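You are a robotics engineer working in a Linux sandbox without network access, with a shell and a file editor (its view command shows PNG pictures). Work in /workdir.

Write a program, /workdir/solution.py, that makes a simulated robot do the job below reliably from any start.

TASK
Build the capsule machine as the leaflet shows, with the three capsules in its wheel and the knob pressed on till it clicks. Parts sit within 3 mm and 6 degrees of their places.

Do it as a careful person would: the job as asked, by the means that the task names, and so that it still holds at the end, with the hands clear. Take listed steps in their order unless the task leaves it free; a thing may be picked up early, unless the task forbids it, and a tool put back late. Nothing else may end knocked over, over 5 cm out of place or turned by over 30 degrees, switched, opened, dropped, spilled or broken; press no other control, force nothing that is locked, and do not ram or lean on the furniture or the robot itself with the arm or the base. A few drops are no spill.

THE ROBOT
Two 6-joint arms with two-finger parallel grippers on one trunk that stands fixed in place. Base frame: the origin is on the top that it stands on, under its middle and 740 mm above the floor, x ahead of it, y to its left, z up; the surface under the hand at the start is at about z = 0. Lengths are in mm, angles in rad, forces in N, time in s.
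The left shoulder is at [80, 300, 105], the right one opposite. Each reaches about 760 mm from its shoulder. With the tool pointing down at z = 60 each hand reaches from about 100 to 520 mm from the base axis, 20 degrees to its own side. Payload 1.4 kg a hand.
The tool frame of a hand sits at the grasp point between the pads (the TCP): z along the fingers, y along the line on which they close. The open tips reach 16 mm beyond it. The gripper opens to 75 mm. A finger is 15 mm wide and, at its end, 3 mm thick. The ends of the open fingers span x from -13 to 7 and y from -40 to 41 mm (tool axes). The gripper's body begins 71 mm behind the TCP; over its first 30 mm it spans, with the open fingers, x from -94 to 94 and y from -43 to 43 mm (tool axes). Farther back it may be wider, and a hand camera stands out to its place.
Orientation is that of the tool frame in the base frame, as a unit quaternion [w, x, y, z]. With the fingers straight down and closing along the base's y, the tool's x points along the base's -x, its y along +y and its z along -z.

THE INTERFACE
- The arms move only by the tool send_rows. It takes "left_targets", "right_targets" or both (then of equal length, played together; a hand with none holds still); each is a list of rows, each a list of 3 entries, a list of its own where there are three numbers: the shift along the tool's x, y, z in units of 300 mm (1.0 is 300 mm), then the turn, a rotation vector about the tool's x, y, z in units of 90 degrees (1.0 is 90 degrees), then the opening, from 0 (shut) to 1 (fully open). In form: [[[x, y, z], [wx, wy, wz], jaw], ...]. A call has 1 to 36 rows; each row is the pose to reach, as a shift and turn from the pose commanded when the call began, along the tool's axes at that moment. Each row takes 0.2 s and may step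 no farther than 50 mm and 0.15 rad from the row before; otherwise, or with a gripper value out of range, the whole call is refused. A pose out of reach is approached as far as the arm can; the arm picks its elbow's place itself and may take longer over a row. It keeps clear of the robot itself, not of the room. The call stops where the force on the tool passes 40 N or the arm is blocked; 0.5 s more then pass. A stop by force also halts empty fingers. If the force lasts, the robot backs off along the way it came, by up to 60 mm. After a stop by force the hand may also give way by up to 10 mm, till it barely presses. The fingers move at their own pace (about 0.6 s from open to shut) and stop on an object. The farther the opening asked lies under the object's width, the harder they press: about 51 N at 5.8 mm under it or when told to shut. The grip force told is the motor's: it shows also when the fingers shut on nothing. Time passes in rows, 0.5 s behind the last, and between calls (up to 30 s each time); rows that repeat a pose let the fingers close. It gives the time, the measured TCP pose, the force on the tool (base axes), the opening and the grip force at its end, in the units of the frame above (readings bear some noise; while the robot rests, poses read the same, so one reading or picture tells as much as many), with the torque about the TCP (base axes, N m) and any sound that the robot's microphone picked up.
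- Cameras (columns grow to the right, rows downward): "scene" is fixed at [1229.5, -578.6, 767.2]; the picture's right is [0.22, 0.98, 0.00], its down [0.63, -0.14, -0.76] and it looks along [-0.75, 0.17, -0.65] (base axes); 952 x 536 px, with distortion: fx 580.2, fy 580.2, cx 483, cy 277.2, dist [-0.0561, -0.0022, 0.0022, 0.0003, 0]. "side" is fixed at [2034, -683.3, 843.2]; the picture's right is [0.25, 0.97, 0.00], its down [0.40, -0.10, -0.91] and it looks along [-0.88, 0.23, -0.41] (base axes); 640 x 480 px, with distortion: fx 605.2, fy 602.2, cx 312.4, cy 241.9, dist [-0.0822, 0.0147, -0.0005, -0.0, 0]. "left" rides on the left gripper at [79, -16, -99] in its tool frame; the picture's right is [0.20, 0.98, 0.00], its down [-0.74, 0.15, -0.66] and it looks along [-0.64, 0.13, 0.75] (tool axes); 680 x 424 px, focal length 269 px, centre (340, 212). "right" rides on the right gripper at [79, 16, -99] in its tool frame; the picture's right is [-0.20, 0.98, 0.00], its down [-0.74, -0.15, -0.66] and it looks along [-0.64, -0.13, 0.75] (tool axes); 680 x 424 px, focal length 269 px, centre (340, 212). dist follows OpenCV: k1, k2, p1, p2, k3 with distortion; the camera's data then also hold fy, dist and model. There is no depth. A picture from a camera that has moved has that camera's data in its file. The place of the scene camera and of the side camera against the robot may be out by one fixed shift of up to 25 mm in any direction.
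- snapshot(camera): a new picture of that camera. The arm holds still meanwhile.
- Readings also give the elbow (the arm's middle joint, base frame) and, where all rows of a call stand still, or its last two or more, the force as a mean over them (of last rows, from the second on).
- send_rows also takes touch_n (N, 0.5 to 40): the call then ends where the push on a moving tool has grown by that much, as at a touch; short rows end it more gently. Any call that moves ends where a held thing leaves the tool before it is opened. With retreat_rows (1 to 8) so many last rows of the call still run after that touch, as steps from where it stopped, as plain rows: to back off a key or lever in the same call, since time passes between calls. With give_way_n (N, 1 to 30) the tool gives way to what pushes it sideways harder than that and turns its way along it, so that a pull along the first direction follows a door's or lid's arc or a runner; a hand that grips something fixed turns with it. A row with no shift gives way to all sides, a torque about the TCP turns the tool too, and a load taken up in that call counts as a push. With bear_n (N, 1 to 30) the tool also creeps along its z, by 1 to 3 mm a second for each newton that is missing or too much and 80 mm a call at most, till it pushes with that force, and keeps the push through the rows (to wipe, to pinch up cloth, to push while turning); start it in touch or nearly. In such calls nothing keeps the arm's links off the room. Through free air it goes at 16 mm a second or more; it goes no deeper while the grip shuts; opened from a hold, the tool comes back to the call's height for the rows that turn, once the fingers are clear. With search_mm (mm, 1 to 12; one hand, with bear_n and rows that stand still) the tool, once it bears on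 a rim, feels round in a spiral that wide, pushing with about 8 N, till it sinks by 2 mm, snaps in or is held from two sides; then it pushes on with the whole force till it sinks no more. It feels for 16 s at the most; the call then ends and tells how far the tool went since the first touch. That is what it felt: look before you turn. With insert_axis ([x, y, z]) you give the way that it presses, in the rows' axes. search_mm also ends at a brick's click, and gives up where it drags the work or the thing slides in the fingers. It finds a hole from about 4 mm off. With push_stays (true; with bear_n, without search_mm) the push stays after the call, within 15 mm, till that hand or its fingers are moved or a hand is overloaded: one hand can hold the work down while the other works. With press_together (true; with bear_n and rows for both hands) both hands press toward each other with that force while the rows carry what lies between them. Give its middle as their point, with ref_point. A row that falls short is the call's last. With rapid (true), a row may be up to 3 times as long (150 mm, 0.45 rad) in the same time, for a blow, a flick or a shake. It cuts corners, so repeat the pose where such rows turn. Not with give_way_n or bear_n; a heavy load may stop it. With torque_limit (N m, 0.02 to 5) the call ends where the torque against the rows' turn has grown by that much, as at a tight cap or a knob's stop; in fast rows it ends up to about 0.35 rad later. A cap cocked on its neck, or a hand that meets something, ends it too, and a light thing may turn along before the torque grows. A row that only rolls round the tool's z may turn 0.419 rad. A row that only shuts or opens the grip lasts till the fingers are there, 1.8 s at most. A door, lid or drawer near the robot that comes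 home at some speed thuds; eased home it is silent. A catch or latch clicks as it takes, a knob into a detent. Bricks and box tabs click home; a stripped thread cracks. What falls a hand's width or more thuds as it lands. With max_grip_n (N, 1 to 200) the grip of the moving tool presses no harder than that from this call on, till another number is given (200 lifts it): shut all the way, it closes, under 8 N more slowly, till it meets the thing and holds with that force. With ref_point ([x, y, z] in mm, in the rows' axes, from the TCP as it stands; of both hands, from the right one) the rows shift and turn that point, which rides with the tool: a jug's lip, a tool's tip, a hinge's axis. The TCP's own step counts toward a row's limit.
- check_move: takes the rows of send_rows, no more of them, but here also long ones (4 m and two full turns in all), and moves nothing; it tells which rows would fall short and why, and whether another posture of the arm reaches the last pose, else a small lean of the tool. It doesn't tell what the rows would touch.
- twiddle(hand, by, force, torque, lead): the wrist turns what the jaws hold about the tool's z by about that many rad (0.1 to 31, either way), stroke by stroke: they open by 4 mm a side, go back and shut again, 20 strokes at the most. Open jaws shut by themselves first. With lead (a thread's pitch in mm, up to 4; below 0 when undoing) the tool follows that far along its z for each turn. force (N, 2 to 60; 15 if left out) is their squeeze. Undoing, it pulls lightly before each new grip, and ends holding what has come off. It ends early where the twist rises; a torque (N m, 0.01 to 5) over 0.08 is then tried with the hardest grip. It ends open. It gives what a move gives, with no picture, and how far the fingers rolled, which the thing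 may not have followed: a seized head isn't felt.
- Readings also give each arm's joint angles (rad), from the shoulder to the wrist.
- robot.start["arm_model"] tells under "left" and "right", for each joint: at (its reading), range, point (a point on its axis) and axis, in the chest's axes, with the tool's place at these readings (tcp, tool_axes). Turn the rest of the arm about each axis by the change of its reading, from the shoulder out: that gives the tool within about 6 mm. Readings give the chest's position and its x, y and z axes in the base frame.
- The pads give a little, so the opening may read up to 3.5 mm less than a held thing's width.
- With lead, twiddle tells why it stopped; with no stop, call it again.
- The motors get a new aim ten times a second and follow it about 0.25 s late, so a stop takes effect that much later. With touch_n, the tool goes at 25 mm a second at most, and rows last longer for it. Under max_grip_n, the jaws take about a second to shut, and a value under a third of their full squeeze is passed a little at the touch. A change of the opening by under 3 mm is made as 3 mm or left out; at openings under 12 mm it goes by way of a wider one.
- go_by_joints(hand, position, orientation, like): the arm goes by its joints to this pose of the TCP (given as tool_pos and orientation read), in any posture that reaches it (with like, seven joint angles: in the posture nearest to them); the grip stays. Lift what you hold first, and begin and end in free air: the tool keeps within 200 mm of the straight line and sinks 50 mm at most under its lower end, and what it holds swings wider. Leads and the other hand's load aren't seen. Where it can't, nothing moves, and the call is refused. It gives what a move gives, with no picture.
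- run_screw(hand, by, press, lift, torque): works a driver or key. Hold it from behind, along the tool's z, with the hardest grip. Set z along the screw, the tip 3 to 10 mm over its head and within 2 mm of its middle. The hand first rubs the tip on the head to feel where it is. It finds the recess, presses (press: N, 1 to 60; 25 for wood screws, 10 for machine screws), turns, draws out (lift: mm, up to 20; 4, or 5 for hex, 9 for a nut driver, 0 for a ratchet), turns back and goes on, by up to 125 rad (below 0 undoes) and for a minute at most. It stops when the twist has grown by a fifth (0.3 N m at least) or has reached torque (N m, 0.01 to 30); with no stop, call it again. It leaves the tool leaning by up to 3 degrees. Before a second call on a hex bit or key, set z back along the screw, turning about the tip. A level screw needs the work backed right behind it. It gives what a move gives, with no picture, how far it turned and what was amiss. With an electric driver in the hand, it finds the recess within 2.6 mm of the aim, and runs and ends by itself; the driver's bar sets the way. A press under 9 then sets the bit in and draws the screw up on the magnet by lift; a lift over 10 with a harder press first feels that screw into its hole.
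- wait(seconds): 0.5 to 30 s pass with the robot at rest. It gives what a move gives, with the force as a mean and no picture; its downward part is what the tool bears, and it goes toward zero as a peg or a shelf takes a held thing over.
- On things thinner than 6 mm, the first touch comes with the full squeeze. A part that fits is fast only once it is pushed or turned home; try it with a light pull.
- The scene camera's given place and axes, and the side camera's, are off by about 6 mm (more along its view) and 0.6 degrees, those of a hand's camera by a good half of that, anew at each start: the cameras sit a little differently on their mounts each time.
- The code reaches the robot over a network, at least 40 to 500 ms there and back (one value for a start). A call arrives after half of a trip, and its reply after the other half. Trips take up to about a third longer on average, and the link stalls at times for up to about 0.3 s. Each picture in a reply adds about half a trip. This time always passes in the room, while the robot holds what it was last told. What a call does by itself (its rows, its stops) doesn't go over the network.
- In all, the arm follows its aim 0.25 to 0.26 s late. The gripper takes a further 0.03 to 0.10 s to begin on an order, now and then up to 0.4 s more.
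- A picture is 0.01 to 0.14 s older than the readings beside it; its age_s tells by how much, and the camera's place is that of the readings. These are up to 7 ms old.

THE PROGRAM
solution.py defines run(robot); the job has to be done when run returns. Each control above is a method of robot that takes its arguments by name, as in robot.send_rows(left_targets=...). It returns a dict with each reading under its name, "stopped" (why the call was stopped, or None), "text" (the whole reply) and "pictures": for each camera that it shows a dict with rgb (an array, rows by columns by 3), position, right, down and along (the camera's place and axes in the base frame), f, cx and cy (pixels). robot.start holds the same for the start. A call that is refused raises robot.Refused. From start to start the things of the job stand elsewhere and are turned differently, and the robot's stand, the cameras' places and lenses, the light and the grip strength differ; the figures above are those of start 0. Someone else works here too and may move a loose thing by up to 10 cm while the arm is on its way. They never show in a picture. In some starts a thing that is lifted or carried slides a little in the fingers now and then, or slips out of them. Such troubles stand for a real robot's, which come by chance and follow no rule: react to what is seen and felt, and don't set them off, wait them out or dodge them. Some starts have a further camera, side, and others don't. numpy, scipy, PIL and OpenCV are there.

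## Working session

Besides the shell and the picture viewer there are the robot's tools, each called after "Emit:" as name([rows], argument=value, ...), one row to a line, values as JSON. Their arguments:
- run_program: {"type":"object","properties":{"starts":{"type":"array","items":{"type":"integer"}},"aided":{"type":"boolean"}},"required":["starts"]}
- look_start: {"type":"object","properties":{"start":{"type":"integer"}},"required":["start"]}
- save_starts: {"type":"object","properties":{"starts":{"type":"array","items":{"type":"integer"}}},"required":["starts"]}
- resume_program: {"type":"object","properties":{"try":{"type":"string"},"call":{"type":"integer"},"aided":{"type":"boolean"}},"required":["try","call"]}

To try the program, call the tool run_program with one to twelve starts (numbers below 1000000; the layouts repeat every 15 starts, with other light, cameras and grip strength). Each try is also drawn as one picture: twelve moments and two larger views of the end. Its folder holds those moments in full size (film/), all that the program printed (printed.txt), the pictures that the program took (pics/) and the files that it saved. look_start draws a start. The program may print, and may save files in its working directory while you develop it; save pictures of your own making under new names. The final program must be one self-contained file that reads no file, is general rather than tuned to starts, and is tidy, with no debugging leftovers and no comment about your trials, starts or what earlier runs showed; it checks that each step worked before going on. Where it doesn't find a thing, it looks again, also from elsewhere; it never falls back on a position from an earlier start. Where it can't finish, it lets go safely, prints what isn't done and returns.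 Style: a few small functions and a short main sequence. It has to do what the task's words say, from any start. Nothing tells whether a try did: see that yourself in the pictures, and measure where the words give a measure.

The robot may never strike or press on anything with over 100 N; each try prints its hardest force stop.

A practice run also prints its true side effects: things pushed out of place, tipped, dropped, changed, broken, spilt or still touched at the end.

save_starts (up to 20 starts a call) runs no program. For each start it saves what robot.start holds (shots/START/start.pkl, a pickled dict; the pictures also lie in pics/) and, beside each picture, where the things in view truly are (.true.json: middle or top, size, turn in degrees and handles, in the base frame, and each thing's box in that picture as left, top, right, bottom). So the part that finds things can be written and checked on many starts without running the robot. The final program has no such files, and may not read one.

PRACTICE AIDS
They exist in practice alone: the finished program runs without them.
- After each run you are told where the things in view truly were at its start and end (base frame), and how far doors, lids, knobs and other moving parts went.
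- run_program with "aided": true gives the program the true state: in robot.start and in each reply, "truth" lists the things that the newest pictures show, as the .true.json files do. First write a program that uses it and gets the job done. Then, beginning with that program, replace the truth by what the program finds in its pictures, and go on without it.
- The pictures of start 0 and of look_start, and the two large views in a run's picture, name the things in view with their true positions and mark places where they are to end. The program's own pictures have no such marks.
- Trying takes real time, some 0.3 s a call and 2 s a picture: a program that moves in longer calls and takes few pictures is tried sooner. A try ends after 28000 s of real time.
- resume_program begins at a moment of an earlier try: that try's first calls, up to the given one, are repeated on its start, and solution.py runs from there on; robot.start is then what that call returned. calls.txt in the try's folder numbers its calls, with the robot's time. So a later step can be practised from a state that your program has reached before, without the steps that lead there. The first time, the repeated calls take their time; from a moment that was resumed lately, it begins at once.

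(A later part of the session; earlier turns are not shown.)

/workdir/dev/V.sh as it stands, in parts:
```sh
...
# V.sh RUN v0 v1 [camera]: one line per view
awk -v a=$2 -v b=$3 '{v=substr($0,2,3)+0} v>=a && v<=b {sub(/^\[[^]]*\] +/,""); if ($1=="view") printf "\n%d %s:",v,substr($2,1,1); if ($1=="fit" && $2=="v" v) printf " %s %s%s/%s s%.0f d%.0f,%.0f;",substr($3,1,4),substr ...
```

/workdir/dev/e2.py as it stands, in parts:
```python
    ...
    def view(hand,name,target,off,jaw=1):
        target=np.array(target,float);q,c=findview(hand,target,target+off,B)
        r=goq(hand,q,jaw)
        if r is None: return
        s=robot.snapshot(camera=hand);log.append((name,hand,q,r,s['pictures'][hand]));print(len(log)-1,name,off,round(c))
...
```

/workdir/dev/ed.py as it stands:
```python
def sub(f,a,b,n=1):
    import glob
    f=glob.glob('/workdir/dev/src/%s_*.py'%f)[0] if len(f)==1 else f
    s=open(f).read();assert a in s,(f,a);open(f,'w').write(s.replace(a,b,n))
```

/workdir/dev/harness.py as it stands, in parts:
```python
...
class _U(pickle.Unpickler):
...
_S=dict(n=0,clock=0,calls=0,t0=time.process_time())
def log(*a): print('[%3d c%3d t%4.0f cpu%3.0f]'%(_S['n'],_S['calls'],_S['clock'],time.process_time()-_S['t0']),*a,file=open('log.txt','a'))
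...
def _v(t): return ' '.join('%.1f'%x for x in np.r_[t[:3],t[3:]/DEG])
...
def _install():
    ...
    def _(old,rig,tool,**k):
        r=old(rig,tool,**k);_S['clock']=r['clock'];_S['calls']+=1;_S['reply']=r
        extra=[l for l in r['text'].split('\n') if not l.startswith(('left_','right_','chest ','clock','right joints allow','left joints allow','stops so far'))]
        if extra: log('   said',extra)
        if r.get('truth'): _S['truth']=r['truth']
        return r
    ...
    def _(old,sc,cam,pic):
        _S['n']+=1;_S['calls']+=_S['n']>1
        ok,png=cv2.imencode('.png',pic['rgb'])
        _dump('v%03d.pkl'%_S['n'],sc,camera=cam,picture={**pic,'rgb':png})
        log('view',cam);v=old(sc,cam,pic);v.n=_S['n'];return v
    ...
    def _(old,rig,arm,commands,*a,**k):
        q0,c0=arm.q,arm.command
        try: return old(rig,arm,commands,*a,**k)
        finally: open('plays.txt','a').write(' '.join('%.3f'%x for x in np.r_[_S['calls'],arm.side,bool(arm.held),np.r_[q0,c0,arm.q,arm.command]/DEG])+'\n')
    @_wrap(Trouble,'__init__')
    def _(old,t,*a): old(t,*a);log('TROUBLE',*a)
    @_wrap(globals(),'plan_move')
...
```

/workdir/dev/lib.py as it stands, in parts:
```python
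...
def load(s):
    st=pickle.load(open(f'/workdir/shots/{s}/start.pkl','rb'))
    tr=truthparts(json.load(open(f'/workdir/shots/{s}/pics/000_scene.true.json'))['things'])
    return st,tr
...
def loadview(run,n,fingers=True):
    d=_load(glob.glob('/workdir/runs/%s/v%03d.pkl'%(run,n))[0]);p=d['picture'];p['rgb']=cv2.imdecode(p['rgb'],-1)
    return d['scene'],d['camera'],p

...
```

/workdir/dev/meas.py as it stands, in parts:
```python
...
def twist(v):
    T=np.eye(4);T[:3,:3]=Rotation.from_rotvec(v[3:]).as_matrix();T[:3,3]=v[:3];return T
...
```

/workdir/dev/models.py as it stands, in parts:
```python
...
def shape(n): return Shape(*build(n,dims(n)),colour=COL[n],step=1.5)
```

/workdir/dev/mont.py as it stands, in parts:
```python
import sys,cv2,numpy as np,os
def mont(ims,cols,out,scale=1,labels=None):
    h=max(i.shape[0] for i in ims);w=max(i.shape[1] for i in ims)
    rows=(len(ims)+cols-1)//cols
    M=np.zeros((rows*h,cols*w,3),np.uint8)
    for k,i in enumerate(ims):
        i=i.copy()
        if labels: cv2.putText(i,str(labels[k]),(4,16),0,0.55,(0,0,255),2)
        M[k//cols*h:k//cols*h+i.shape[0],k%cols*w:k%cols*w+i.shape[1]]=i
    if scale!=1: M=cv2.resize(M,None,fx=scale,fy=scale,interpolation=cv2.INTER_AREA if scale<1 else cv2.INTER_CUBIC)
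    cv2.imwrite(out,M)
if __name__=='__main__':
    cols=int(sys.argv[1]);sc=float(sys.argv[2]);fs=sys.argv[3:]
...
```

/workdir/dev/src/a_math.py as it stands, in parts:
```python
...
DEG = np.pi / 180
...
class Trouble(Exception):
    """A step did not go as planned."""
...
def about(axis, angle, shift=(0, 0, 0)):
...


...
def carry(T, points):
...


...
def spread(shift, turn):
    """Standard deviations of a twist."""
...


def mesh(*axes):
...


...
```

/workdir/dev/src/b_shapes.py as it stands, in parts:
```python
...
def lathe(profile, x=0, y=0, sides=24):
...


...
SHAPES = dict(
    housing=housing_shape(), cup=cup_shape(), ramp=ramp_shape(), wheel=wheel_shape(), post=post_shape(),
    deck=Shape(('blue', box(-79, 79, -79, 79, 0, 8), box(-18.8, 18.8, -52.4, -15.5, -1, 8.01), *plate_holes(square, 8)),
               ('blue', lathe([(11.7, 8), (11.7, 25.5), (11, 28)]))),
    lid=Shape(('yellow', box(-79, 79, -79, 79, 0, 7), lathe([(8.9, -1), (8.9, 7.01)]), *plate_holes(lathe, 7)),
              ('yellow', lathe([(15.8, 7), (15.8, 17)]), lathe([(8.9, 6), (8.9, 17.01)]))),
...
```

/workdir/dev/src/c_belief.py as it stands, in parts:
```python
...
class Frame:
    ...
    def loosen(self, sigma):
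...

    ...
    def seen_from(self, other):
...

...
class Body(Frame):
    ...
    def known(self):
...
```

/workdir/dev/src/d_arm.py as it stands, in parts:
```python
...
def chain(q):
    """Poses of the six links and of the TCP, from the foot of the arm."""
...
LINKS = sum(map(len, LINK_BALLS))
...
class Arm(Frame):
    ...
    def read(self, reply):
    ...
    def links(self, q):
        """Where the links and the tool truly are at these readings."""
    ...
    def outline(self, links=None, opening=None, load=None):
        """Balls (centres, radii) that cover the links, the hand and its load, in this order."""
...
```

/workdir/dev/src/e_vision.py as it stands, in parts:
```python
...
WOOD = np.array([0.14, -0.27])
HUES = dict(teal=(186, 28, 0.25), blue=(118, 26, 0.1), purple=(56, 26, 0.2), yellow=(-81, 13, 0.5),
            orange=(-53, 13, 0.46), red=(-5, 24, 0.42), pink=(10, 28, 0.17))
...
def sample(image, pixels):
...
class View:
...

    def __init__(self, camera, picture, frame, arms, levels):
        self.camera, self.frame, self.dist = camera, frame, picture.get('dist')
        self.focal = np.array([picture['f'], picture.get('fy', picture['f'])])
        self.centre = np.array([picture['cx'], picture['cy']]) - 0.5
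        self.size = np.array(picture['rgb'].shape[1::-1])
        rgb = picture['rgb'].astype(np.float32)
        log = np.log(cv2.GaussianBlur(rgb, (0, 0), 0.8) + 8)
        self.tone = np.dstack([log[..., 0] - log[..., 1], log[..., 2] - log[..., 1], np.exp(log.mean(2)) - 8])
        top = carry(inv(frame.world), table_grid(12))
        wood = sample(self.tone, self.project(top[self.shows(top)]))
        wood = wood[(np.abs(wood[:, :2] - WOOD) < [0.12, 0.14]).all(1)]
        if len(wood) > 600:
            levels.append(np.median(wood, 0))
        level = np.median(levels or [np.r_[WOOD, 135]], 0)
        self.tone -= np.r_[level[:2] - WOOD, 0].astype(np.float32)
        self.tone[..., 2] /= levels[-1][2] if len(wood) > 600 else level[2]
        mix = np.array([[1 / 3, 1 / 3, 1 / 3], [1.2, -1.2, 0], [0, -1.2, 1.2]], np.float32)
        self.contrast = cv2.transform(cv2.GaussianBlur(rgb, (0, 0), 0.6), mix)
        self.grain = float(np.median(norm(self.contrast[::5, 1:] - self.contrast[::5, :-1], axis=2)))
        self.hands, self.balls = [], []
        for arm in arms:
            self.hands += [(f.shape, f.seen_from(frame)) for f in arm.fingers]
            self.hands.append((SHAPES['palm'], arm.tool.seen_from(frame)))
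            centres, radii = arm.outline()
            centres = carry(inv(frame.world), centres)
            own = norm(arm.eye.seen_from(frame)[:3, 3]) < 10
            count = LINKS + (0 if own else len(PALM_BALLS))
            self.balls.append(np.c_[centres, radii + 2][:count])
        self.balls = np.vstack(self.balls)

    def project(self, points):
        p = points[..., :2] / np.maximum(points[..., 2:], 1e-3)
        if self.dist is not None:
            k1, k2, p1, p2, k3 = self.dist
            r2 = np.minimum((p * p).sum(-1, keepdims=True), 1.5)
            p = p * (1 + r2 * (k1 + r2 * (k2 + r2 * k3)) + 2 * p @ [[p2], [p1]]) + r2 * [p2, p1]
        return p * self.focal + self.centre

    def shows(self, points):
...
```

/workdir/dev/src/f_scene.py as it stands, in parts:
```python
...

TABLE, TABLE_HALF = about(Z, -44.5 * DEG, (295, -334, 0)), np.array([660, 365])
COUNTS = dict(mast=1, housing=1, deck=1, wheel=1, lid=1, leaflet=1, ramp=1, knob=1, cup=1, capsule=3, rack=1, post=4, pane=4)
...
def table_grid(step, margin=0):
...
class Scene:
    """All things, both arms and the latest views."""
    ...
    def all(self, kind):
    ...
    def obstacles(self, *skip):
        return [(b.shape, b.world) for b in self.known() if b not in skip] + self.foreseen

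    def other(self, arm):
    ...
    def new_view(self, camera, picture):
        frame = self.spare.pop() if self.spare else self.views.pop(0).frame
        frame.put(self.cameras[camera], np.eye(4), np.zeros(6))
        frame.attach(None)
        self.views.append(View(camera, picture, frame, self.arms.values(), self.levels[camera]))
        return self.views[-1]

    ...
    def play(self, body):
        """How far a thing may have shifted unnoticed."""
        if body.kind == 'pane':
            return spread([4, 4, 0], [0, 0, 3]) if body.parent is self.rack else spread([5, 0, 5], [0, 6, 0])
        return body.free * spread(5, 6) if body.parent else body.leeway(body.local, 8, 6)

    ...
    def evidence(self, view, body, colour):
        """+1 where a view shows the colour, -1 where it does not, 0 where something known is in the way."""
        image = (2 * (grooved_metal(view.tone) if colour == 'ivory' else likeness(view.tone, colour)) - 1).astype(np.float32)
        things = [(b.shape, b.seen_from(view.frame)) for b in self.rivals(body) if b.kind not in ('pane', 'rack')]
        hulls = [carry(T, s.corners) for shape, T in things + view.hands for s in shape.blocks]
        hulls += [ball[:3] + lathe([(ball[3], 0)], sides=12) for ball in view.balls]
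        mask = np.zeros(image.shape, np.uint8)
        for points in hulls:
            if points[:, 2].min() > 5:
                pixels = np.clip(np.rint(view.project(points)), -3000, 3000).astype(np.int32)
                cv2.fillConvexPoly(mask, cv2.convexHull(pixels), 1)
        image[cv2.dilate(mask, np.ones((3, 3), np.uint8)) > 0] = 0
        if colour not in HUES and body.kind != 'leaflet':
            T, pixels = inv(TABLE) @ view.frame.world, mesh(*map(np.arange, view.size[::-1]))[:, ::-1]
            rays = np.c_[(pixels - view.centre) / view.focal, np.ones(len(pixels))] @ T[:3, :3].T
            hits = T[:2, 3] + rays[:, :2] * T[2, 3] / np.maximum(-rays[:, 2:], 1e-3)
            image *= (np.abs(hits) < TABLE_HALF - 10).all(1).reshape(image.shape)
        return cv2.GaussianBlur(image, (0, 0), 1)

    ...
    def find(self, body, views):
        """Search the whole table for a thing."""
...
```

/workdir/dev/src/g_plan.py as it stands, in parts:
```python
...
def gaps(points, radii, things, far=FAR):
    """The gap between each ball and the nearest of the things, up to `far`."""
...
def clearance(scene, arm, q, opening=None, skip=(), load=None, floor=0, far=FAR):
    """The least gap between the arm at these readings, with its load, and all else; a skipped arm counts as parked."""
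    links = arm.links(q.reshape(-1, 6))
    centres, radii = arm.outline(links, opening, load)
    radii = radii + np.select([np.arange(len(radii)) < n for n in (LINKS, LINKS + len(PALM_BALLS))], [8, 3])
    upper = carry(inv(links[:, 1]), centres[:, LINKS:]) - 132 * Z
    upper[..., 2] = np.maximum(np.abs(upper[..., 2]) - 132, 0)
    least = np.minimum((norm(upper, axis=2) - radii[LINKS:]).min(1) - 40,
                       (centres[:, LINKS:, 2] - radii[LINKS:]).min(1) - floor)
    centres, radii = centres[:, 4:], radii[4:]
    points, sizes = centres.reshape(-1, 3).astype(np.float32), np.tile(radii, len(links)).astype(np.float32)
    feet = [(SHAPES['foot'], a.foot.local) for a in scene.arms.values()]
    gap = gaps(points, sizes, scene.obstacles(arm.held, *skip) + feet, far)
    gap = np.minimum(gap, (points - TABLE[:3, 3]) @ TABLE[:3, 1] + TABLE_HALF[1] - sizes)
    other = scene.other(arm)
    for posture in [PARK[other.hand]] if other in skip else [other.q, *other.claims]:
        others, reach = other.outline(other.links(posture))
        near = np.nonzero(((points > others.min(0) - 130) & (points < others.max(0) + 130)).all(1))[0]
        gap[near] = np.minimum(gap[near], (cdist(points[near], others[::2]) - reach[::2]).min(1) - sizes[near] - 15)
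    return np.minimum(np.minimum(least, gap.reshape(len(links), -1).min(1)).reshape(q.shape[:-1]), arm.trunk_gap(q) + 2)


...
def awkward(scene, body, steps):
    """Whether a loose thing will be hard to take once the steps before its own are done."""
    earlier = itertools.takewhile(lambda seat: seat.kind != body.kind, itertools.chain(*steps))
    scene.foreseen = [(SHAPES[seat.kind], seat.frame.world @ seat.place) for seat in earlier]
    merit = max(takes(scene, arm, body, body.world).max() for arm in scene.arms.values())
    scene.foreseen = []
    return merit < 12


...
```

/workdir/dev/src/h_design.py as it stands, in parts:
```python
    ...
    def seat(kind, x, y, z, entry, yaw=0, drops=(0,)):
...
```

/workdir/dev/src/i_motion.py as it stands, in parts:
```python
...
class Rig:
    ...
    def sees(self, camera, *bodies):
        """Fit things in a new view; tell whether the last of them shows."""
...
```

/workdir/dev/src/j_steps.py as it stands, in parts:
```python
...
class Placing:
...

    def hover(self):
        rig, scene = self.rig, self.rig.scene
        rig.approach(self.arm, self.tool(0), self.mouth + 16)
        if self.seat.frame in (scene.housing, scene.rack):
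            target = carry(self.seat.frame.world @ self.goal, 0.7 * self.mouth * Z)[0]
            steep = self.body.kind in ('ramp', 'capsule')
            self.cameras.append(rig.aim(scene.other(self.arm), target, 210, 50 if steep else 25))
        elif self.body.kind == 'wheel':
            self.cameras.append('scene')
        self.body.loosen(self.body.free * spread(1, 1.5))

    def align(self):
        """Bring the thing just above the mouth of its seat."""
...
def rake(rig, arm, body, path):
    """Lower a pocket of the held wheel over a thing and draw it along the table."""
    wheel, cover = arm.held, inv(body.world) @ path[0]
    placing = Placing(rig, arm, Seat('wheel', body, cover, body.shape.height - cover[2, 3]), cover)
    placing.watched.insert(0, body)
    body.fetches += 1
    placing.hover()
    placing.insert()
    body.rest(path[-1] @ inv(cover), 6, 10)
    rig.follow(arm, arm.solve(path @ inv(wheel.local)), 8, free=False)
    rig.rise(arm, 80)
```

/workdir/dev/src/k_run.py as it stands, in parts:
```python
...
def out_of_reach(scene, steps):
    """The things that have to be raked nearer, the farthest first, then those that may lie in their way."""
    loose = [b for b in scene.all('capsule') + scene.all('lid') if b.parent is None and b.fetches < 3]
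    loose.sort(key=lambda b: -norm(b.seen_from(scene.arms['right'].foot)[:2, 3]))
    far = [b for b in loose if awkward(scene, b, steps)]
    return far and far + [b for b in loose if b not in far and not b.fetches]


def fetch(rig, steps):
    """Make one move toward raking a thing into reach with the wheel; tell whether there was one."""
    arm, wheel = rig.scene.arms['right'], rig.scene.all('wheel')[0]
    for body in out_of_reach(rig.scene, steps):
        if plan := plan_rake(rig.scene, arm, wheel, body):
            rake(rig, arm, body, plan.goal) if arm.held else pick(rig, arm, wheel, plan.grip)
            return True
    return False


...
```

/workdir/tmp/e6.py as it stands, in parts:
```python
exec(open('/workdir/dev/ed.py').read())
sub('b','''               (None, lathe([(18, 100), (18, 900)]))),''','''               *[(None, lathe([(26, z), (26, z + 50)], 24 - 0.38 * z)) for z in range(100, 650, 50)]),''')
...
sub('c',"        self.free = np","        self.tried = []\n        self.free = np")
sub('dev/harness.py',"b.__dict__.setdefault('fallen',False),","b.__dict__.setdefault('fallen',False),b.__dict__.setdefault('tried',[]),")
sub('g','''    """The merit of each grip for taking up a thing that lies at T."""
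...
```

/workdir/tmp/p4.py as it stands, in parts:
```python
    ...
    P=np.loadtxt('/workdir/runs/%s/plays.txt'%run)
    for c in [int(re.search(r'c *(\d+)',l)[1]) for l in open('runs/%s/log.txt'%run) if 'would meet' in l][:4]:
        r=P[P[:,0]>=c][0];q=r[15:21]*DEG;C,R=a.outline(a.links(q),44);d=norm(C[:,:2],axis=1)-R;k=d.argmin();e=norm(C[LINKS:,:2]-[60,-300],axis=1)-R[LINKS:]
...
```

```bash
cd /workdir && grep "RAKEPLAN" runs/026_start71/log.txt | head -7 | sed -E 's/ t *[0-9]+ cpu *[0-9]+//' | cut -c1-130; F(){ sed -E 's/ t *[0-9]+ cpu *[0-9]+//; s/  +/ /g; s/\[ /[/g' | cut -c1-140; }; grep -v "fingers" runs/026_start63/log.txt | sed -n '/^\[ 16 /,/^\[ 19 /p' | F | tail -22
```

```text
[ 61 c215] RAKEPLAN capsule2 r 771 merit 74 tilt 88 z 104 from [ 797. -402.] to [ 465. -444.] r 457
[ 67 c243] RAKEPLAN capsule2 r 771 merit 56 tilt 88 z 105 from [ 797. -400.] to [ 466. -443.] r 457
[ 86 c300] RAKEPLAN capsule1 r 560 merit 98 tilt 88 z 104 from [ 541. -553.] to [ 495. -526.] r 507
[102 c356] RAKEPLAN capsule1 r 560 merit 98 tilt 88 z 104 from [ 542. -551.] to [ 496. -524.] r 507
[116 c397] RAKEPLAN capsule1 r 560 merit 98 tilt 88 z 104 from [ 542. -552.] to [ 497. -525.] r 508
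[132 c440] RAKEPLAN capsule1 r 561 merit 98 tilt 88 z 104 from [ 542. -552.] to [ 497. -525.] r 508
[146 c481] RAKEPLAN capsule1 r 561 merit 98 tilt 88 z 104 from [ 543. -552.] to [ 497. -525.] r 508
[17 c 59] move l 30 to [393. -56. 111.] miss [-1. 1.2 -3.7] [0.1 0.1 0.7 -0.5 0.3 0.4] F [1. 0. -1.] open 75.1
[17 c 61] move l 494 to [333. 366. 360.] miss [-0.4 -0.4 2.6] [0.1 -0.2 -0.2 -0.2 0.2 -0. ] F [1. -1. 1.] open 75.1
[17 c 61] ADVANCE cup
[18 c 62] view scene
[18 c 62] fit v18 housing False q0.24 n256 s2.5 | 0.0 -0.0 0.0 0.0 -0.0 0.0
[18 c 62] fit v18 lid True q0.84 n251 s0.3 | 0.0 0.0 -0.0 0.0 -0.0 -0.0
[18 c 62] fit v18 deck True q0.70 n334 s1.0 | -0.0 0.1 -0.1 -0.0 -0.0 0.0
[18 c 62] fit v18 housing False q0.23 n256 s2.5 | 0.0 0.0 0.0 -0.0 -0.0 0.0
[18 c 62] find housing True 390.2 -205.3 0.0 0.0 0.0 130.6
[18 c 62] fit v18 deck True q0.70 n334 s0.8 | -0.0 0.1 -0.0 -0.0 -0.0 0.0
[18 c 62] fit v18 wheel True q0.79 n363 s0.5 | 0.0 -0.0 0.1 -0.0 0.0 0.1
[18 c 62] fit v18 lid True q0.84 n251 s0.3 | 0.0 0.0 0.0 0.0 -0.0 -0.0
[18 c 62] fit v18 leaflet True q0.86 n471 s4.3 | -0.4 -0.6 0.7 0.0 0.0 0.1
[18 c 62] fit v18 ramp True q0.80 n131 s1.2 | 0.1 0.1 -0.1 0.0 -0.0 0.1
[18 c 62] fit v18 knob True q0.73 n97 s2.1 | -0.1 -0.1 0.2 0.0 -0.0 0.0
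[18 c 62] fit v18 capsule0 True q0.85 n45 s0.8 | -0.1 -0.0 -0.1 0.0 0.0 0.0
[18 c 62] fit v18 capsule1 True q0.87 n48 s0.5 | -0.1 0.0 -0.1 0.0 0.0 0.0
[18 c 62] fit v18 capsule2 True q0.82 n44 s1.4 | -0.1 0.1 -0.1 0.0 0.0 0.0
[18 c 62] PLAN cup right merit 42 tilt 1 grip [0. 0. 29.] to housing 0.0 -107.0 6.0 0.0 0.0 0.0
[18 c 64] move r 85 to [471. -136. 59.] miss [-2.5 1.8 -7.3] [0.4 0.5 1. -0.6 0. -0.1] F [-5. -2. -1.] open 53.3
[18 c 66] move l 436 to [399. 18. 108.] miss [-0.6 0.9 -0.3] [0. -0.1 0.2 0. -0.1 0. ] F [-0. 0. 2.] open 75.1
[19 c 67] view right
```

```bash
cd /workdir && cat > dev/G.sh <<'EOF'
#!/bin/bash
# G.sh RUN v0 v1 [exclude pattern]: compact log between views; good fits are hidden
awk -v a=$2 -v b=$3 '{v=substr($0,2,3)+0} v>=a && v<=b' /workdir/runs/$1/log.txt | grep -v "fingers\|True q0.[6-9]${4:+\|$4}" | sed -E 's/ t *[0-9]+ cpu *[0-9]+//; s/  +/ /g; s/\[ /[/g; s/(miss \[[^]]*\]) \[[^]]*\]/\1/; s/\.([] ])/\1/g; s/-?0\.0( |$)/0\1/g; s/ open.*//; s/^\[([0-9]+) c *([0-9]+)\]/\1,\2/; s/ fit v[0-9]+//' | cut -c1-120
EOF
bash dev/G.sh 026_start63 14 17; echo; bash dev/G.sh 026_start63 155 155 | head -8;  bash dev/G.sh 026_start63 174 174 | head; python dev/near.py 026_start63 565 653
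```

```text
14,40 view right
14,42 GRASP off 0.7 0.1 -0.5 0.1 0.1 0 -> 0.2 -0.1 -0.9 0.2 0 0
14,43 move r 45 to [261 77 75] miss [0.5 -2.1 -1.3] F [-2 -4 -2]
15,44 view right
15,45 move r 324 to [444 -189 116] miss [-2.7 0.8 -3 ] F [-3 -0 -1]
15,47 move l 507 to [390 -56 82] miss [-0.8 0.6 -2.5] F [1 -0 1]
16,48 view right
16,48 housing False q0.13 n173 s1.6 | 0 0 0 0 0 0
17,49 view left
17,49 housing False q0.41 n215 s2.9 | 0 0 0 0 0 0
17,49 deck None q0.00 n2 s0 | 0 0 0 0 0 0
17,49 wheel False q0.12 n68 s0.3 | 0 0 0 0 0 0
17,49 WATCH cup 3.7 0.6 78.7 1.5 0.2 0.6 | m7 TRUE -18.4 55.9 80 yaw 1.0
17,50 move r 4 to [444 -189 114] miss [3.8 -0.6 -0.6] F [4 2 2]
17,51 move r 4 to [444 -189 114] miss [0.5 1.7 -0.7] F [3 2 -0]
17,52 move r 2 to [444 -189 114] miss [0.2 -0.8 0.4] F [5 2 1]
17,53 move r 64 to [444 -190 50] miss [-5.4 -0.9 12.7] F [2 1 12]
17,54 move r 14 to [444 -189 50] miss [-5 -2.6 11.7] F [-1 1 15]
17,56 TROUBLE the right arm is held up
17,57 move r 30 to [439 -192 93] miss [-1.4 0.6 1.1] F [0 -0 -1]
17,58 move r 25 to [437 -191 120] miss [0.2 1 -6.6] F [-4 -1 -2]
17,59 move l 30 to [393 -56 111] miss [-1 1.2 -3.7] F [1 0 -1]
17,61 move l 494 to [333 366 360] miss [-0.4 -0.4 2.6] F [1 -1 1]
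17,61 ADVANCE cup

155,561 view scene
155,561 PLAN post3 right merit 52 tilt 24 grip [-0 -4 65] to housing -68.0 -68.0 80 0 0 180
155,565 said ['the right forearm leant on something, up to 19 N', 'stopped in row 12 (right hand): the arm was blocked; 
155,566 TROUBLE the right arm was stopped: stopped in row 12 (right hand): the arm was blocked; the commanded pose is no
155,567 move r 30 to [204 -171 399] miss [-0.9 0.7 2.5] F [-1 0 -3]
155,568 move l 30 to [306 -172 223] miss [2 -1.5 -19.8] F [-3 3 -2]
155,570 move r 321 to [254 -483 449] miss [-0.1 2.6 4.8] F [0 1 -1]
155,572 move l 557 to [335 360 361] miss [2.7 -8.2 -9.8] F [0 -1 -1]
174,647 view right
174,647 lid None q0.00 n11 s0 | 0 0 0 0 0 0
174,647 knob None q0.00 n2 s0 | 0 0 0 0 0 0
174,649 move r 175 to [402 -114 179] miss [-1 0.3 0.1] F [-3 -2 -4]
174,653 TROUBLE the left arm is held up
174,654 move r 30 to [401 -114 209] miss [2.3 0.5 1.2] F [-3 -1 -3]
174,655 move l 30 to [303 -32 152] miss [3.2 -0.6 3.7] F [-1 -1 -3]
174,658 move l 444 to [335 361 361] miss [-1.9 3.2 5 ] F [0 -1 -3]
174,658 ADVANCE post
565 right [ -5.   2.  85.  73. -17. -47.] other 99 28 | post0 fing80 24 @[  5. -27.  14.]
653 left [ -51.   -7.  149.  -31.   -5. -106.] other 87 81 | post1 fing59 7 @[ -3.  28. -12.]
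```

```bash
cd /workdir && python dev/near.py 026_start63 566; awk '$1>=563 && $1<=566 || $1>=650 && $1<=654' runs/026_start63/plays.txt | awk '{printf "%d %d |",$1,$2; for(i=4;i<=9;i++) printf " %.0f",$i; printf " -> "; for(i=16;i<=21;i++) printf " %.0f",$i; printf " cmd"; for(i=22;i<=27;i++) printf " %.0f",$i; print ""}'; for r in runs/02[56]*; do awk '/ view /{v[n++%2]=""} /fit .* housing /{v[(n-1)%2]=($0~/True/)?"T":($0~/False/)?"F":"N"} /PLAN/{H=($0~/to housing/)} /WATCH/&&H{c[v[0] v[1]]++} END{for(k in c) if(k!~/T/) printf "%s:%d ",k,c[k]; printf "| "}' $r/log.txt; done; cat tmp/bl.txt
```

```text
566 right [ 59. -44.  91.  63.  19.  -7.] other 58 82 | 
563 1 | -6 2 85 73 -17 -47 ->  -5 2 85 73 -17 -47 cmd -6 2 85 73 -17 -47
566 1 | -5 2 85 73 -17 -47 ->  59 -44 91 63 19 -7 cmd 59 -44 91 63 18 -7
652 -1 | -28 52 59 16 52 -76 ->  -51 -7 149 -31 -5 -106 cmd -51 -10 149 -31 -4 -105
654 1 | 28 18 70 71 -3 -14 ->  28 21 59 79 -3 -14 cmd 28 22 57 80 -4 -15
| :3 N:1 F:1 | | :2 | | | :3 F:4 FF:1 | | FF:1 | | :4 | | | | F:1 | 
```

```bash
cd /workdir && cat > tmp/p8.py <<'EOF'
exec(open('/workdir/dev/lib.py').read())
sc,cam,p=loadview('026_start63',155);v=sc.new_view(cam,p);a=sc.arms['right']
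im=cv2.resize(p['rgb'][...,::-1],None,fx=2,fy=2,interpolation=cv2.INTER_CUBIC)
C,R=a.outline(a.links(np.array([59,-44,91,63,19,-7])*DEG));L=carry(inv(v.frame.world),C[:LINKS]);P=v.project(L)*2
for x,l,r in zip(P,L,R): cv2.circle(im,tuple(map(int,x)),int(2*r*v.focal[0]/l[2]),(0,0,255),1)
print(((C-TABLE[:3,3])@TABLE[:3,1]+TABLE_HALF[1]-R).min(),gaps(C.astype(np.float32),R,[(SHAPES['leaflet'],sc.all('leaflet')[0].world)],200).min(),_v(twist(inv(TABLE)@sc.all('leaflet')[0].world)))
for x in v.project(carry(inv(v.frame.world)@TABLE,mesh(np.arange(-660,660,20),[-365],[0])))*2: cv2.circle(im,tuple(map(int,x)),2,(255,0,0),-1)
x,y=P.mean(0).astype(int);cv2.imwrite('tmp/a.png',im[max(y-230,0):y+330,max(x-430,0):x+300])
EOF
python tmp/p8.py
```

```text
30.170254135681034 165.11365 305.2 -105.6 0.0 0.0 0.0 169.3
```

View /workdir/tmp/a.png

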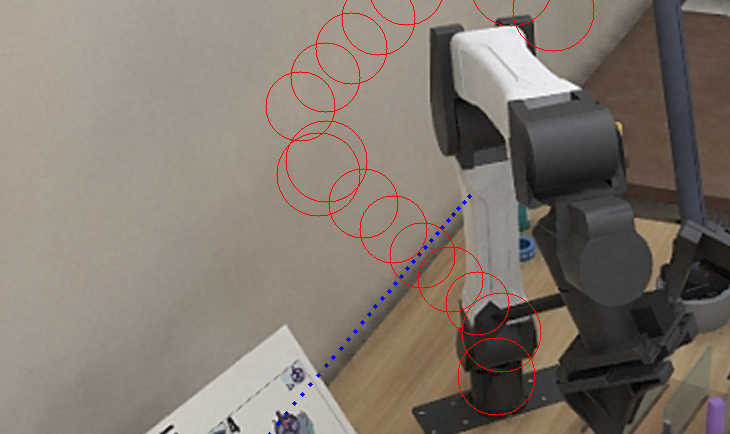

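```bash
cd /workdir && cat > tmp/p9.py <<'EOF'
exec(open('/workdir/dev/lib.py').read())
ims=[]
for r in sorted(glob.glob('runs/02[56]_*')):
    r=r[5:]
    if r[-2:] in('70','30','43'): continue
    n=[int(l[1:4]) for l in open('runs/%s/log.txt'%r) if 'view scene' in l][4]
    sc,cam,p=loadview(r,n);v=sc.new_view(cam,p)
    g=mesh(np.arange(-720,720,4),np.arange(-440,-280,2),[0]);px=v.project(carry(inv(v.frame.world)@TABLE,g))
    im=sample(p['rgb'][...,::-1].copy(),px).reshape(360,80,3).copy();im[::4,37]=(255,0,0);cv2.putText(im,r[-2:],(2,12),0,.4,(0,0,255));ims.append(im)
cv2.imwrite('tmp/a.png',np.hstack(ims))
EOF
python tmp/p9.py; cat tmp/bl.txt
```

```text
(no output)
```

View /workdir/tmp/a.png

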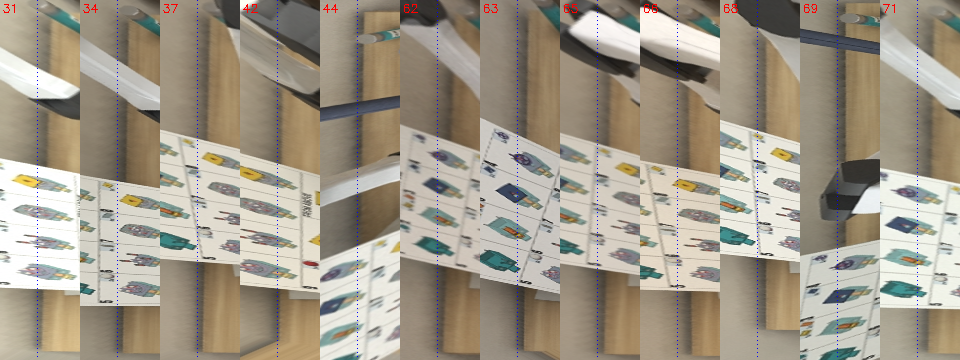

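```bash
cd /workdir && bash dev/G.sh 026_start63 212 221 "move\|view scene" | head -24; grep "fit v2\(1[4-9]\|20\) pane3" runs/026_start63/log.txt | cut -c25-110; python dev/show.py 026_start63 2 0.9 216o 217o
```

```text
212,794 view left
213,795 view right
213,795 knob None q0.00 n0 s0 | 0 0 0 0 0 0
213,795 WATCH pane -0.4 -0.6 63.5 -0.2 0.2 0.2 | m56 TRUE 0.2 0.3 63.0 yaw 1.0
213,804 SINK pane 0.2 0 1.2 0 0.1 -0.1 | m56 
214,805 view left
214,805 pane3 False q0.00 n0 s0 | 0 0 0 0 0 0
215,806 view right
215,806 knob None q0.00 n0 s0 | 0 0 0 0 0 0
215,806 WATCH pane -0.8 -1.7 -1.4 0.3 -0.2 -0.1 | m56 TRUE 0.9 -0.4 -1.0 yaw 0
215,810 RELEASE pane 0 0 -28.0 0 0 0 | m56 TRUE 0.2 0.3 -28.0 yaw 0
216,811 view left
216,811 pane3 None q0.00 n4 s0 | 0 0 0 0 0 0
217,812 view right
217,812 knob None q0.00 n0 s0 | 0 0 0 0 0 0
218,815 view left
219,818 view left
219,818 housing True q0.58 n179 s1.4 | -1.8 -2.4 0.2 -0.1 0.4 0.1
220,821 view left
220,821 TROUBLE the pane does not sit in its place
220,827 ADVANCE pane
221,828 PLAN pane1 right merit 40 tilt 24 grip [-20 0 42] to housing 0 68.0 94.0 0 0 0
   fit v214 pane3 False q0.00 n0 s0.0 | 0.0 0.0 0.0 -0.0 -0.0 -0.0
   fit v215 pane3 True q0.83 n77 s2.4 | -1.2 0.3 1.0 -0.3 0.4 -0.1
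   fit v216 pane3 None q0.00 n4 s0.0 | 0.0 0.0 0.0 0.0 0.0 0.0
   fit v217 pane3 True q0.80 n65 s0.9 | -5.3 -0.1 -0.6 0.0 -0.4 0.2
   fit v218 pane3 True q0.71 n75 s2.6 | -11.5 0.8 0.4 -0.5 2.2 0.1
   fit v219 pane3 True q0.74 n62 s4.1 | -1.4 -1.5 9.4 -0.7 -3.5 0.7
   fit v220 pane3 True q0.62 n105 s3.2 | 8.9 -0.5 -8.8 -0.4 0.9 -0.0
```

View /workdir/tmp/a.png

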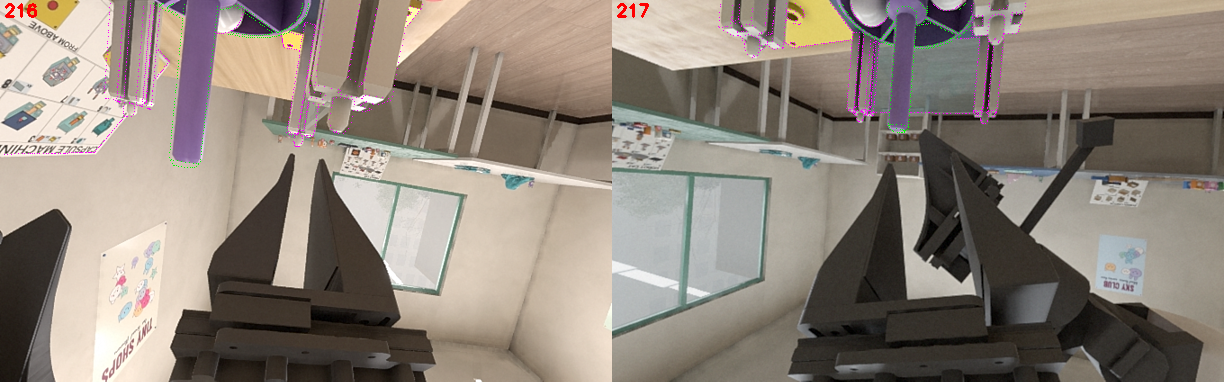

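```bash
cd /workdir && cat tmp/bl.txt; cat > tmp/e7.py <<'EOF'
exec(open('/workdir/dev/ed.py').read())
sub('g',"+ TABLE_HALF[1] - sizes)","- WALL - sizes)")
sub('f',"TABLE, TABLE_HALF = about(Z, -44.5 * DEG, (295, -334, 0)), np.array([660, 365])","TABLE, TABLE_HALF, WALL = about(Z, -44.5 * DEG, (295, -334, 0)), np.array([660, 365]), -330")
sub('f','''            return spread([4, 4, 0], [0, 0, 3]) if body.parent is self.rack else spread([5, 0, 5], [0, 6, 0])
''','''            guided = {self.rack: spread([4, 4, 0], [0, 0, 3]), self.housing: spread([0, 0, 5], 0)}
            return guided.get(body.parent, spread([5, 0, 5], [0, 6, 0]))
''')
sub('f','''        return [(b.shape, b.world) for b in self.known() if b not in skip] + self.foreseen
''','''        """Shapes and poses of the things, with the parts of the foreseen steps in their seats."""
        built = {seat.kind for seat in self.foreseen}
        return ([(b.shape, b.world) for b in self.known() if b not in skip and b.kind not in built]
                + [(SHAPES[seat.kind], seat.frame.world @ seat.place) for seat in self.foreseen])
''')
sub('g','''    earlier = itertools.takewhile(lambda seat: seat.kind != body.kind, itertools.chain(*steps))
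    scene.foreseen = [(SHAPES[seat.kind], seat.frame.world @ seat.place) for seat in earlier]
''','''    scene.foreseen = list(itertools.takewhile(lambda seat: seat.kind != body.kind, itertools.chain(*steps)))
''')
sub('j','''    body.fetches += 1
''','')
sub('k','''            rake(rig, arm, body, plan.goal) if''','''            body.fetches += 1 if arm.held else 0.4
            rake(rig, arm, body, plan.goal) if''')
sub('k',"and not b.fetches]","and b.fetches < 1]")
sub('j','''    def hover(self):
''','''    def check_site(self):
        """Make sure that what the thing is to go on has not been moved meanwhile."""
        site = self.seat.frame
        if site is not self.rig.scene.table and not (far := self.rig.sees('scene', site)):
            if not (near := self.rig.sees(self.cameras[-1], site)) and False in (far, near):
                raise Trouble(f'the {site.kind} has moved')

    def hover(self):
''')
sub('j','''        if self.seat.frame in (scene.housing, scene.rack):
''','''        if self.seat.frame in (scene.housing, scene.rack):
            self.check_site()
''')
sub('j','''        self.body.loosen(self.body.free * spread(1, 1.5))

''','''        self.check_site()
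        self.body.loosen(self.body.free * spread(1, 1.5))

''')
sub('dev/harness.py',"def _(old,t,*a): old(t,*a);log('TROUBLE',*a)","def _(old,t,*a): old(t,*a);log('TROUBLE',*a,*([_S.get('last')] if 'held up' in a[0] else []))")
sub('dev/harness.py',"        finally: open('plays.txt'","        finally: _S['last']='F%s dq%s'%(arm.force.round(),((arm.q-np.atleast_2d(commands)[-1])/DEG).round(1));open('plays.txt'")
EOF
python tmp/e7.py; bash dev/G.sh 026_start70 1 4 "move" | tr '\n' ';' | cut -c1-900; python dev/show.py 026_start70 2 0.62 2o 4o
```

```text
1,2 view scene;1,2 find housing False ;1,2 find deck False ;1,2 find wheel False ;1,2 find lid True 588.6 -301.0 0 0 0 51.1;1,2 find leaflet False ;1,2 find housing False ;1,2 find deck False ;1,2 find wheel False ;1,2 find leaflet False ;1,2 find housing False ;1,2 find deck False ;1,2 find wheel False ;1,2 find leaflet False ;2,5 view scene;3,9 view right;3,9 TROUBLE no place to look from for the right arm;4,10 view scene;4,10 TROUBLE no place to look from for the right arm;
```

View /workdir/tmp/a.png

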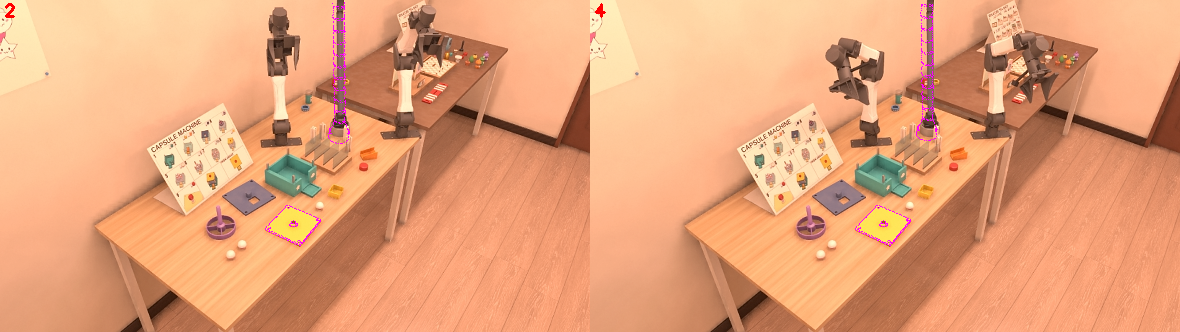

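Emit:
save_starts(starts=[100,101,102,103,104,105,106,107,108,109,110,111,112,113,114,115,116,117,118,119])

```text
shots/100: start.pkl, pics/000_scene.true.json, pics/000_right.true.json, pics/000_left.true.json, pics/000_side.true.json
shots/101: start.pkl, pics/000_scene.true.json, pics/000_right.true.json, pics/000_left.true.json, pics/000_side.true.json
shots/102: start.pkl, pics/000_scene.true.json, pics/000_right.true.json, pics/000_left.true.json, pics/000_side.true.json
shots/103: start.pkl, pics/000_scene.true.json, pics/000_right.true.json, pics/000_left.true.json, pics/000_side.true.json
shots/104: start.pkl, pics/000_scene.true.json, pics/000_right.true.json, pics/000_left.true.json, pics/000_side.true.json
start 105: the simulator could not run this start; take another
shots/106: start.pkl, pics/000_scene.true.json, pics/000_right.true.json, pics/000_left.true.json, pics/000_side.true.json
shots/107: start.pkl, pics/000_scene.true.json, pics/000_right.true.json, pics/000_left.true.json, pics/000_side.true.json
start 108: the simulator could not run this start; take another
shots/109: start.pkl, pics/000_scene.true.json, pics/000_right.true.json, pics/000_left.true.json, pics/000_side.true.json
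shots/110: start.pkl, pics/000_scene.true.json, pics/000_right.true.json, pics/000_left.true.json, pics/000_side.true.json
shots/111: start.pkl, pics/000_scene.true.json, pics/000_right.true.json, pics/000_left.true.json, pics/000_side.true.json
shots/112: start.pkl, pics/000_scene.true.json, pics/000_right.true.json, pics/000_left.true.json, pics/000_side.true.json
shots/113: start.pkl, pics/000_scene.true.json, pics/000_right.true.json, pics/000_left.true.json, pics/000_side.true.json
shots/114: start.pkl, pics/000_scene.true.json, pics/000_right.true.json, pics/000_left.true.json, pics/000_side.true.json
shots/115: start.pkl, pics/000_scene.true.json, pics/000_right.true.json, pics/000_left.true.json, pics/000_side.true.json
shots/116: start.pkl, pics/000_scene.true.json, pics/000_right.true.json, pics/000_left.true.json, pics/000_side.true.json
shots/117: start.pkl, pics/000_scene.true.json, pics/000_right.true.json, pics/000_left.true.json, pics/000_side.true.json
shots/118: start.pkl, pics/000_scene.true.json, pics/000_right.true.json, pics/000_left.true.json, pics/000_side.true.json
shots/119: start.pkl, pics/000_scene.true.json, pics/000_right.true.json, pics/000_left.true.json, pics/000_side.true.json
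```

```bash
cd /workdir && cat tmp/bl.txt; ls shots | tr '\n' ' '
```

```text
0 1 10 100 101 102 103 104 106 107 109 11 110 111 112 113 114 115 116 117 118 119 12 123456 13 14 15 16 17 19 2 20 21 22 23 24 25 26 27 28 29 33 4 48 5 5003 6 7 77777 8 9 
```

Emit:
save_starts(starts=[120,121,122,123,124,125,126,127,128,129,130,131,132,133,134,135,136,137,62,70])

```text
shots/120: start.pkl, pics/000_scene.true.json, pics/000_right.true.json, pics/000_left.true.json, pics/000_side.true.json
shots/121: start.pkl, pics/000_scene.true.json, pics/000_right.true.json, pics/000_left.true.json, pics/000_side.true.json
shots/122: start.pkl, pics/000_scene.true.json, pics/000_right.true.json, pics/000_left.true.json, pics/000_side.true.json
shots/123: start.pkl, pics/000_scene.true.json, pics/000_right.true.json, pics/000_left.true.json, pics/000_side.true.json
shots/124: start.pkl, pics/000_scene.true.json, pics/000_right.true.json, pics/000_left.true.json, pics/000_side.true.json
shots/125: start.pkl, pics/000_scene.true.json, pics/000_right.true.json, pics/000_left.true.json, pics/000_side.true.json
shots/126: start.pkl, pics/000_scene.true.json, pics/000_right.true.json, pics/000_left.true.json, pics/000_side.true.json
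shots/127: start.pkl, pics/000_scene.true.json, pics/000_right.true.json, pics/000_left.true.json, pics/000_side.true.json
shots/128: start.pkl, pics/000_scene.true.json, pics/000_right.true.json, pics/000_left.true.json, pics/000_side.true.json
shots/129: start.pkl, pics/000_scene.true.json, pics/000_right.true.json, pics/000_left.true.json, pics/000_side.true.json
shots/130: start.pkl, pics/000_scene.true.json, pics/000_right.true.json, pics/000_left.true.json, pics/000_side.true.json
shots/131: start.pkl, pics/000_scene.true.json, pics/000_right.true.json, pics/000_left.true.json, pics/000_side.true.json
shots/132: start.pkl, pics/000_scene.true.json, pics/000_right.true.json, pics/000_left.true.json, pics/000_side.true.json
shots/133: start.pkl, pics/000_scene.true.json, pics/000_right.true.json, pics/000_left.true.json, pics/000_side.true.json
shots/134: start.pkl, pics/000_scene.true.json, pics/000_right.true.json, pics/000_left.true.json, pics/000_side.true.json
start 135: the simulator could not run this start; take another
shots/136: start.pkl, pics/000_scene.true.json, pics/000_right.true.json, pics/000_left.true.json, pics/000_side.true.json
shots/137: start.pkl, pics/000_scene.true.json, pics/000_right.true.json, pics/000_left.true.json, pics/000_side.true.json
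shots/62: start.pkl, pics/000_scene.true.json, pics/000_right.true.json, pics/000_left.true.json, pics/000_side.true.json
shots/70: start.pkl, pics/000_scene.true.json, pics/000_right.true.json, pics/000_left.true.json, pics/000_side.true.json
```

```bash
cd /workdir && cat tmp/bl.txt; cat > tmp/p10.py <<'EOF'
exec(open('/workdir/dev/lib.py').read())
rows=[]
for s in os.listdir('shots'):
    st=pickle.load(open(f'shots/{s}/start.pkl','rb'));sc=Scene(st);r=[int(s)]
    for cam in('scene','right','left'):
        p=st['pictures'][cam];v=sc.new_view(cam,p);top=carry(inv(v.frame.world),table_grid(12));px=v.project(top[v.shows(top)])
        c=np.log(sample(p['rgb'].astype(np.float32),px)+8) if len(px) else np.zeros((1,3))
        r+=[len(px),*np.median(np.c_[c[:,0]-c[:,1],c[:,2]-c[:,1],np.exp(c.mean(1))-8],0)]
    rows.append(r)
R=np.array(rows);R=R[np.argsort(R[:,2]-R[:,3])]
for r in np.vstack([R[:4],R[-7:]]): print('%d | %d %.2f %.2f %.0f | %d %.2f %.2f %.0f | %d %.2f %.2f %.0f'%tuple(r))
print(len(R),np.percentile(R[:,2:5],[0,5,50,95,100],axis=0).T)
EOF
python tmp/p10.py
```

```text
124 | 5688 -0.03 -0.15 149 | 2382 0.11 -0.13 87 | 6 0.11 -0.22 140
21 | 5883 0.06 -0.20 143 | 2380 0.06 -0.09 101 | 4 0.14 -0.21 156
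13 | 6009 0.07 -0.19 146 | 3733 0.05 -0.11 49 | 5 0.10 -0.22 157
125 | 6043 0.09 -0.21 135 | 2366 0.03 -0.08 113 | 5 0.10 -0.21 146
12 | 6149 0.16 -0.27 150 | 2370 0.09 -0.16 109 | 3 0.10 -0.22 157
19 | 5833 0.14 -0.30 124 | 2382 0.07 -0.13 94 | 5 0.26 -0.30 147
110 | 6001 0.16 -0.28 127 | 2369 0.09 -0.15 118 | 5 0.16 -0.28 169
103 | 6068 0.19 -0.31 122 | 3722 0.05 -0.13 44 | 5 0.20 -0.31 120
129 | 5898 0.23 -0.28 133 | 2380 0.10 -0.20 135 | 5 0.17 -0.26 155
136 | 6111 0.22 -0.30 134 | 2379 0.11 -0.16 118 | 5 0.16 -0.26 155
70 | 6149 0.41 -0.46 153 | 2377 0.06 -0.15 114 | 4 0.15 -0.24 175
70 [[ -0.03   0.09   0.13   0.18   0.41]
 [ -0.46  -0.29  -0.25  -0.21  -0.15]
 [115.52 123.52 135.8  150.81 156.42]]
```

```bash
cd /workdir && cat tmp/bl.txt; sed -n 82,92p dev/src/e_vision.py; cat > tmp/e8.py <<'EOF'
exec(open('/workdir/dev/ed.py').read())
s=open('dev/src/e_vision.py').read()
a=s.index("        top = carry(inv(frame.world), table_grid(12))");b=s.index("        mix = np.array")
s=s[:a]+s[b:]
s=s.replace("frame, arms, levels):","frame, arms):")
s=s.replace('''    def project(self''','''    def covered(self, things):
        """A mask of what these things and the robot cover in the picture."""
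        hulls = [carry(T, s.corners) for shape, T in things + self.hands for s in shape.blocks]
        hulls += [ball[:3] + lathe([(ball[3], 0)], sides=12) for ball in self.balls]
        mask = np.zeros(self.size[::-1], np.uint8)
        for points in hulls:
            if points[:, 2].min() > 5:
                pixels = np.clip(np.rint(self.project(points)), -3000, 3000).astype(np.int32)
                cv2.fillConvexPoly(mask, cv2.convexHull(pixels), 1)
        return cv2.dilate(mask, np.ones((3, 3), np.uint8))

    def balance(self, things, levels):
        """Take out the colour cast and the exposure, going by the bare table in this and earlier pictures."""
        top = carry(inv(self.frame.world), table_grid(12))
        pixels = self.project(top[self.shows(top)])
        wood = sample(self.tone, pixels)[sample(self.covered(things), pixels) == 0]
        if len(wood) > 500:
            guesses = wood[::len(wood) // 100, :2]
            support = (cdist(guesses, wood[:, :2]) < 0.05).sum(1) * np.exp(-8 * norm(guesses - WOOD, axis=1) ** 2)
            usual = np.median(levels, 0)[:2] if len(levels) > 2 else guesses[support.argmax()]
            wood = wood[norm(wood[:, :2] - usual, axis=1) < 0.11]
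        if len(wood) > 500:
            levels.append(np.median(wood, 0))
        level = np.median(levels or [np.r_[WOOD, 135]], 0)
        self.tone -= np.r_[level[:2] - WOOD, 0].astype(np.float32)
        self.tone[..., 2] /= levels[-1][2] if len(wood) > 500 else level[2]

    def project(self''',1)
open('dev/src/e_vision.py','w').write(s)
s=open('dev/src/f_scene.py').read()
a=s.index("        hulls = [carry(T, s.corners)");b=s.index("        if colour not in HUES and body.kind")
s=s[:a]+"        image[view.covered(things) > 0] = 0\n"+s[b:]
open('dev/src/f_scene.py','w').write(s)
sub('f',"self.arms.values(), self.levels[camera]))\n","self.arms.values()))\n        self.views[-1].balance([(b.shape, b.seen_from(frame)) for b in self.known()], self.levels[camera])\n")
EOF
python tmp/e8.py; cat > dev/tfirst.py <<'EOF'
exec(open('/workdir/dev/lib.py').read())
def one(s):
    st,tr=load(s);sc=Scene(st);v=sc.new_view('scene',st['pictures']['scene'])
    B=[sc.all(k)[0] for k in ('housing','deck','wheel','lid','leaflet')]
    for b in 3*B:
        if not b.found: sc.find(b,[v])
    bad=[b.kind for b in B if not b.found]
    for b in B[:3]:
        e=twist(inv([T for n,T in tr if n==b.kind][0])@b.world)
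        if b.found and (norm(e[:2])>70 or b.kind!='wheel' and abs(e[5])>.2): bad.append('%s!%.0f/%.0f'%(b.kind,norm(e[:2]),e[5]/DEG))
    return '%s:%s'%(s,','.join(bad)) if bad else ''
import multiprocessing as mp
with mp.get_context('fork').Pool(2) as p: print(*filter(None,p.map(one,sys.argv[1:] or sorted(os.listdir('shots'),key=int),1)))
EOF
time python dev/tfirst.py
```

```text
            count = LINKS + (0 if own else len(PALM_BALLS))
            self.balls.append(np.c_[centres, radii + 2][:count])
        self.balls = np.vstack(self.balls)

    def project(self, points):
        p = points[..., :2] / np.maximum(points[..., 2:], 1e-3)
        if self.dist is not None:
            k1, k2, p1, p2, k3 = self.dist
            r2 = np.minimum((p * p).sum(-1, keepdims=True), 1.5)
            p = p * (1 + r2 * (k1 + r2 * (k2 + r2 * k3)) + 2 * p @ [[p2], [p1]]) + r2 * [p2, p1]
        return p * self.focal + self.centre
1:deck 62:housing,deck 70:deck,lid,leaflet 124:deck 128:housing
real	3m13.913s
user	3m9.469s
sys	0m1.171s
```

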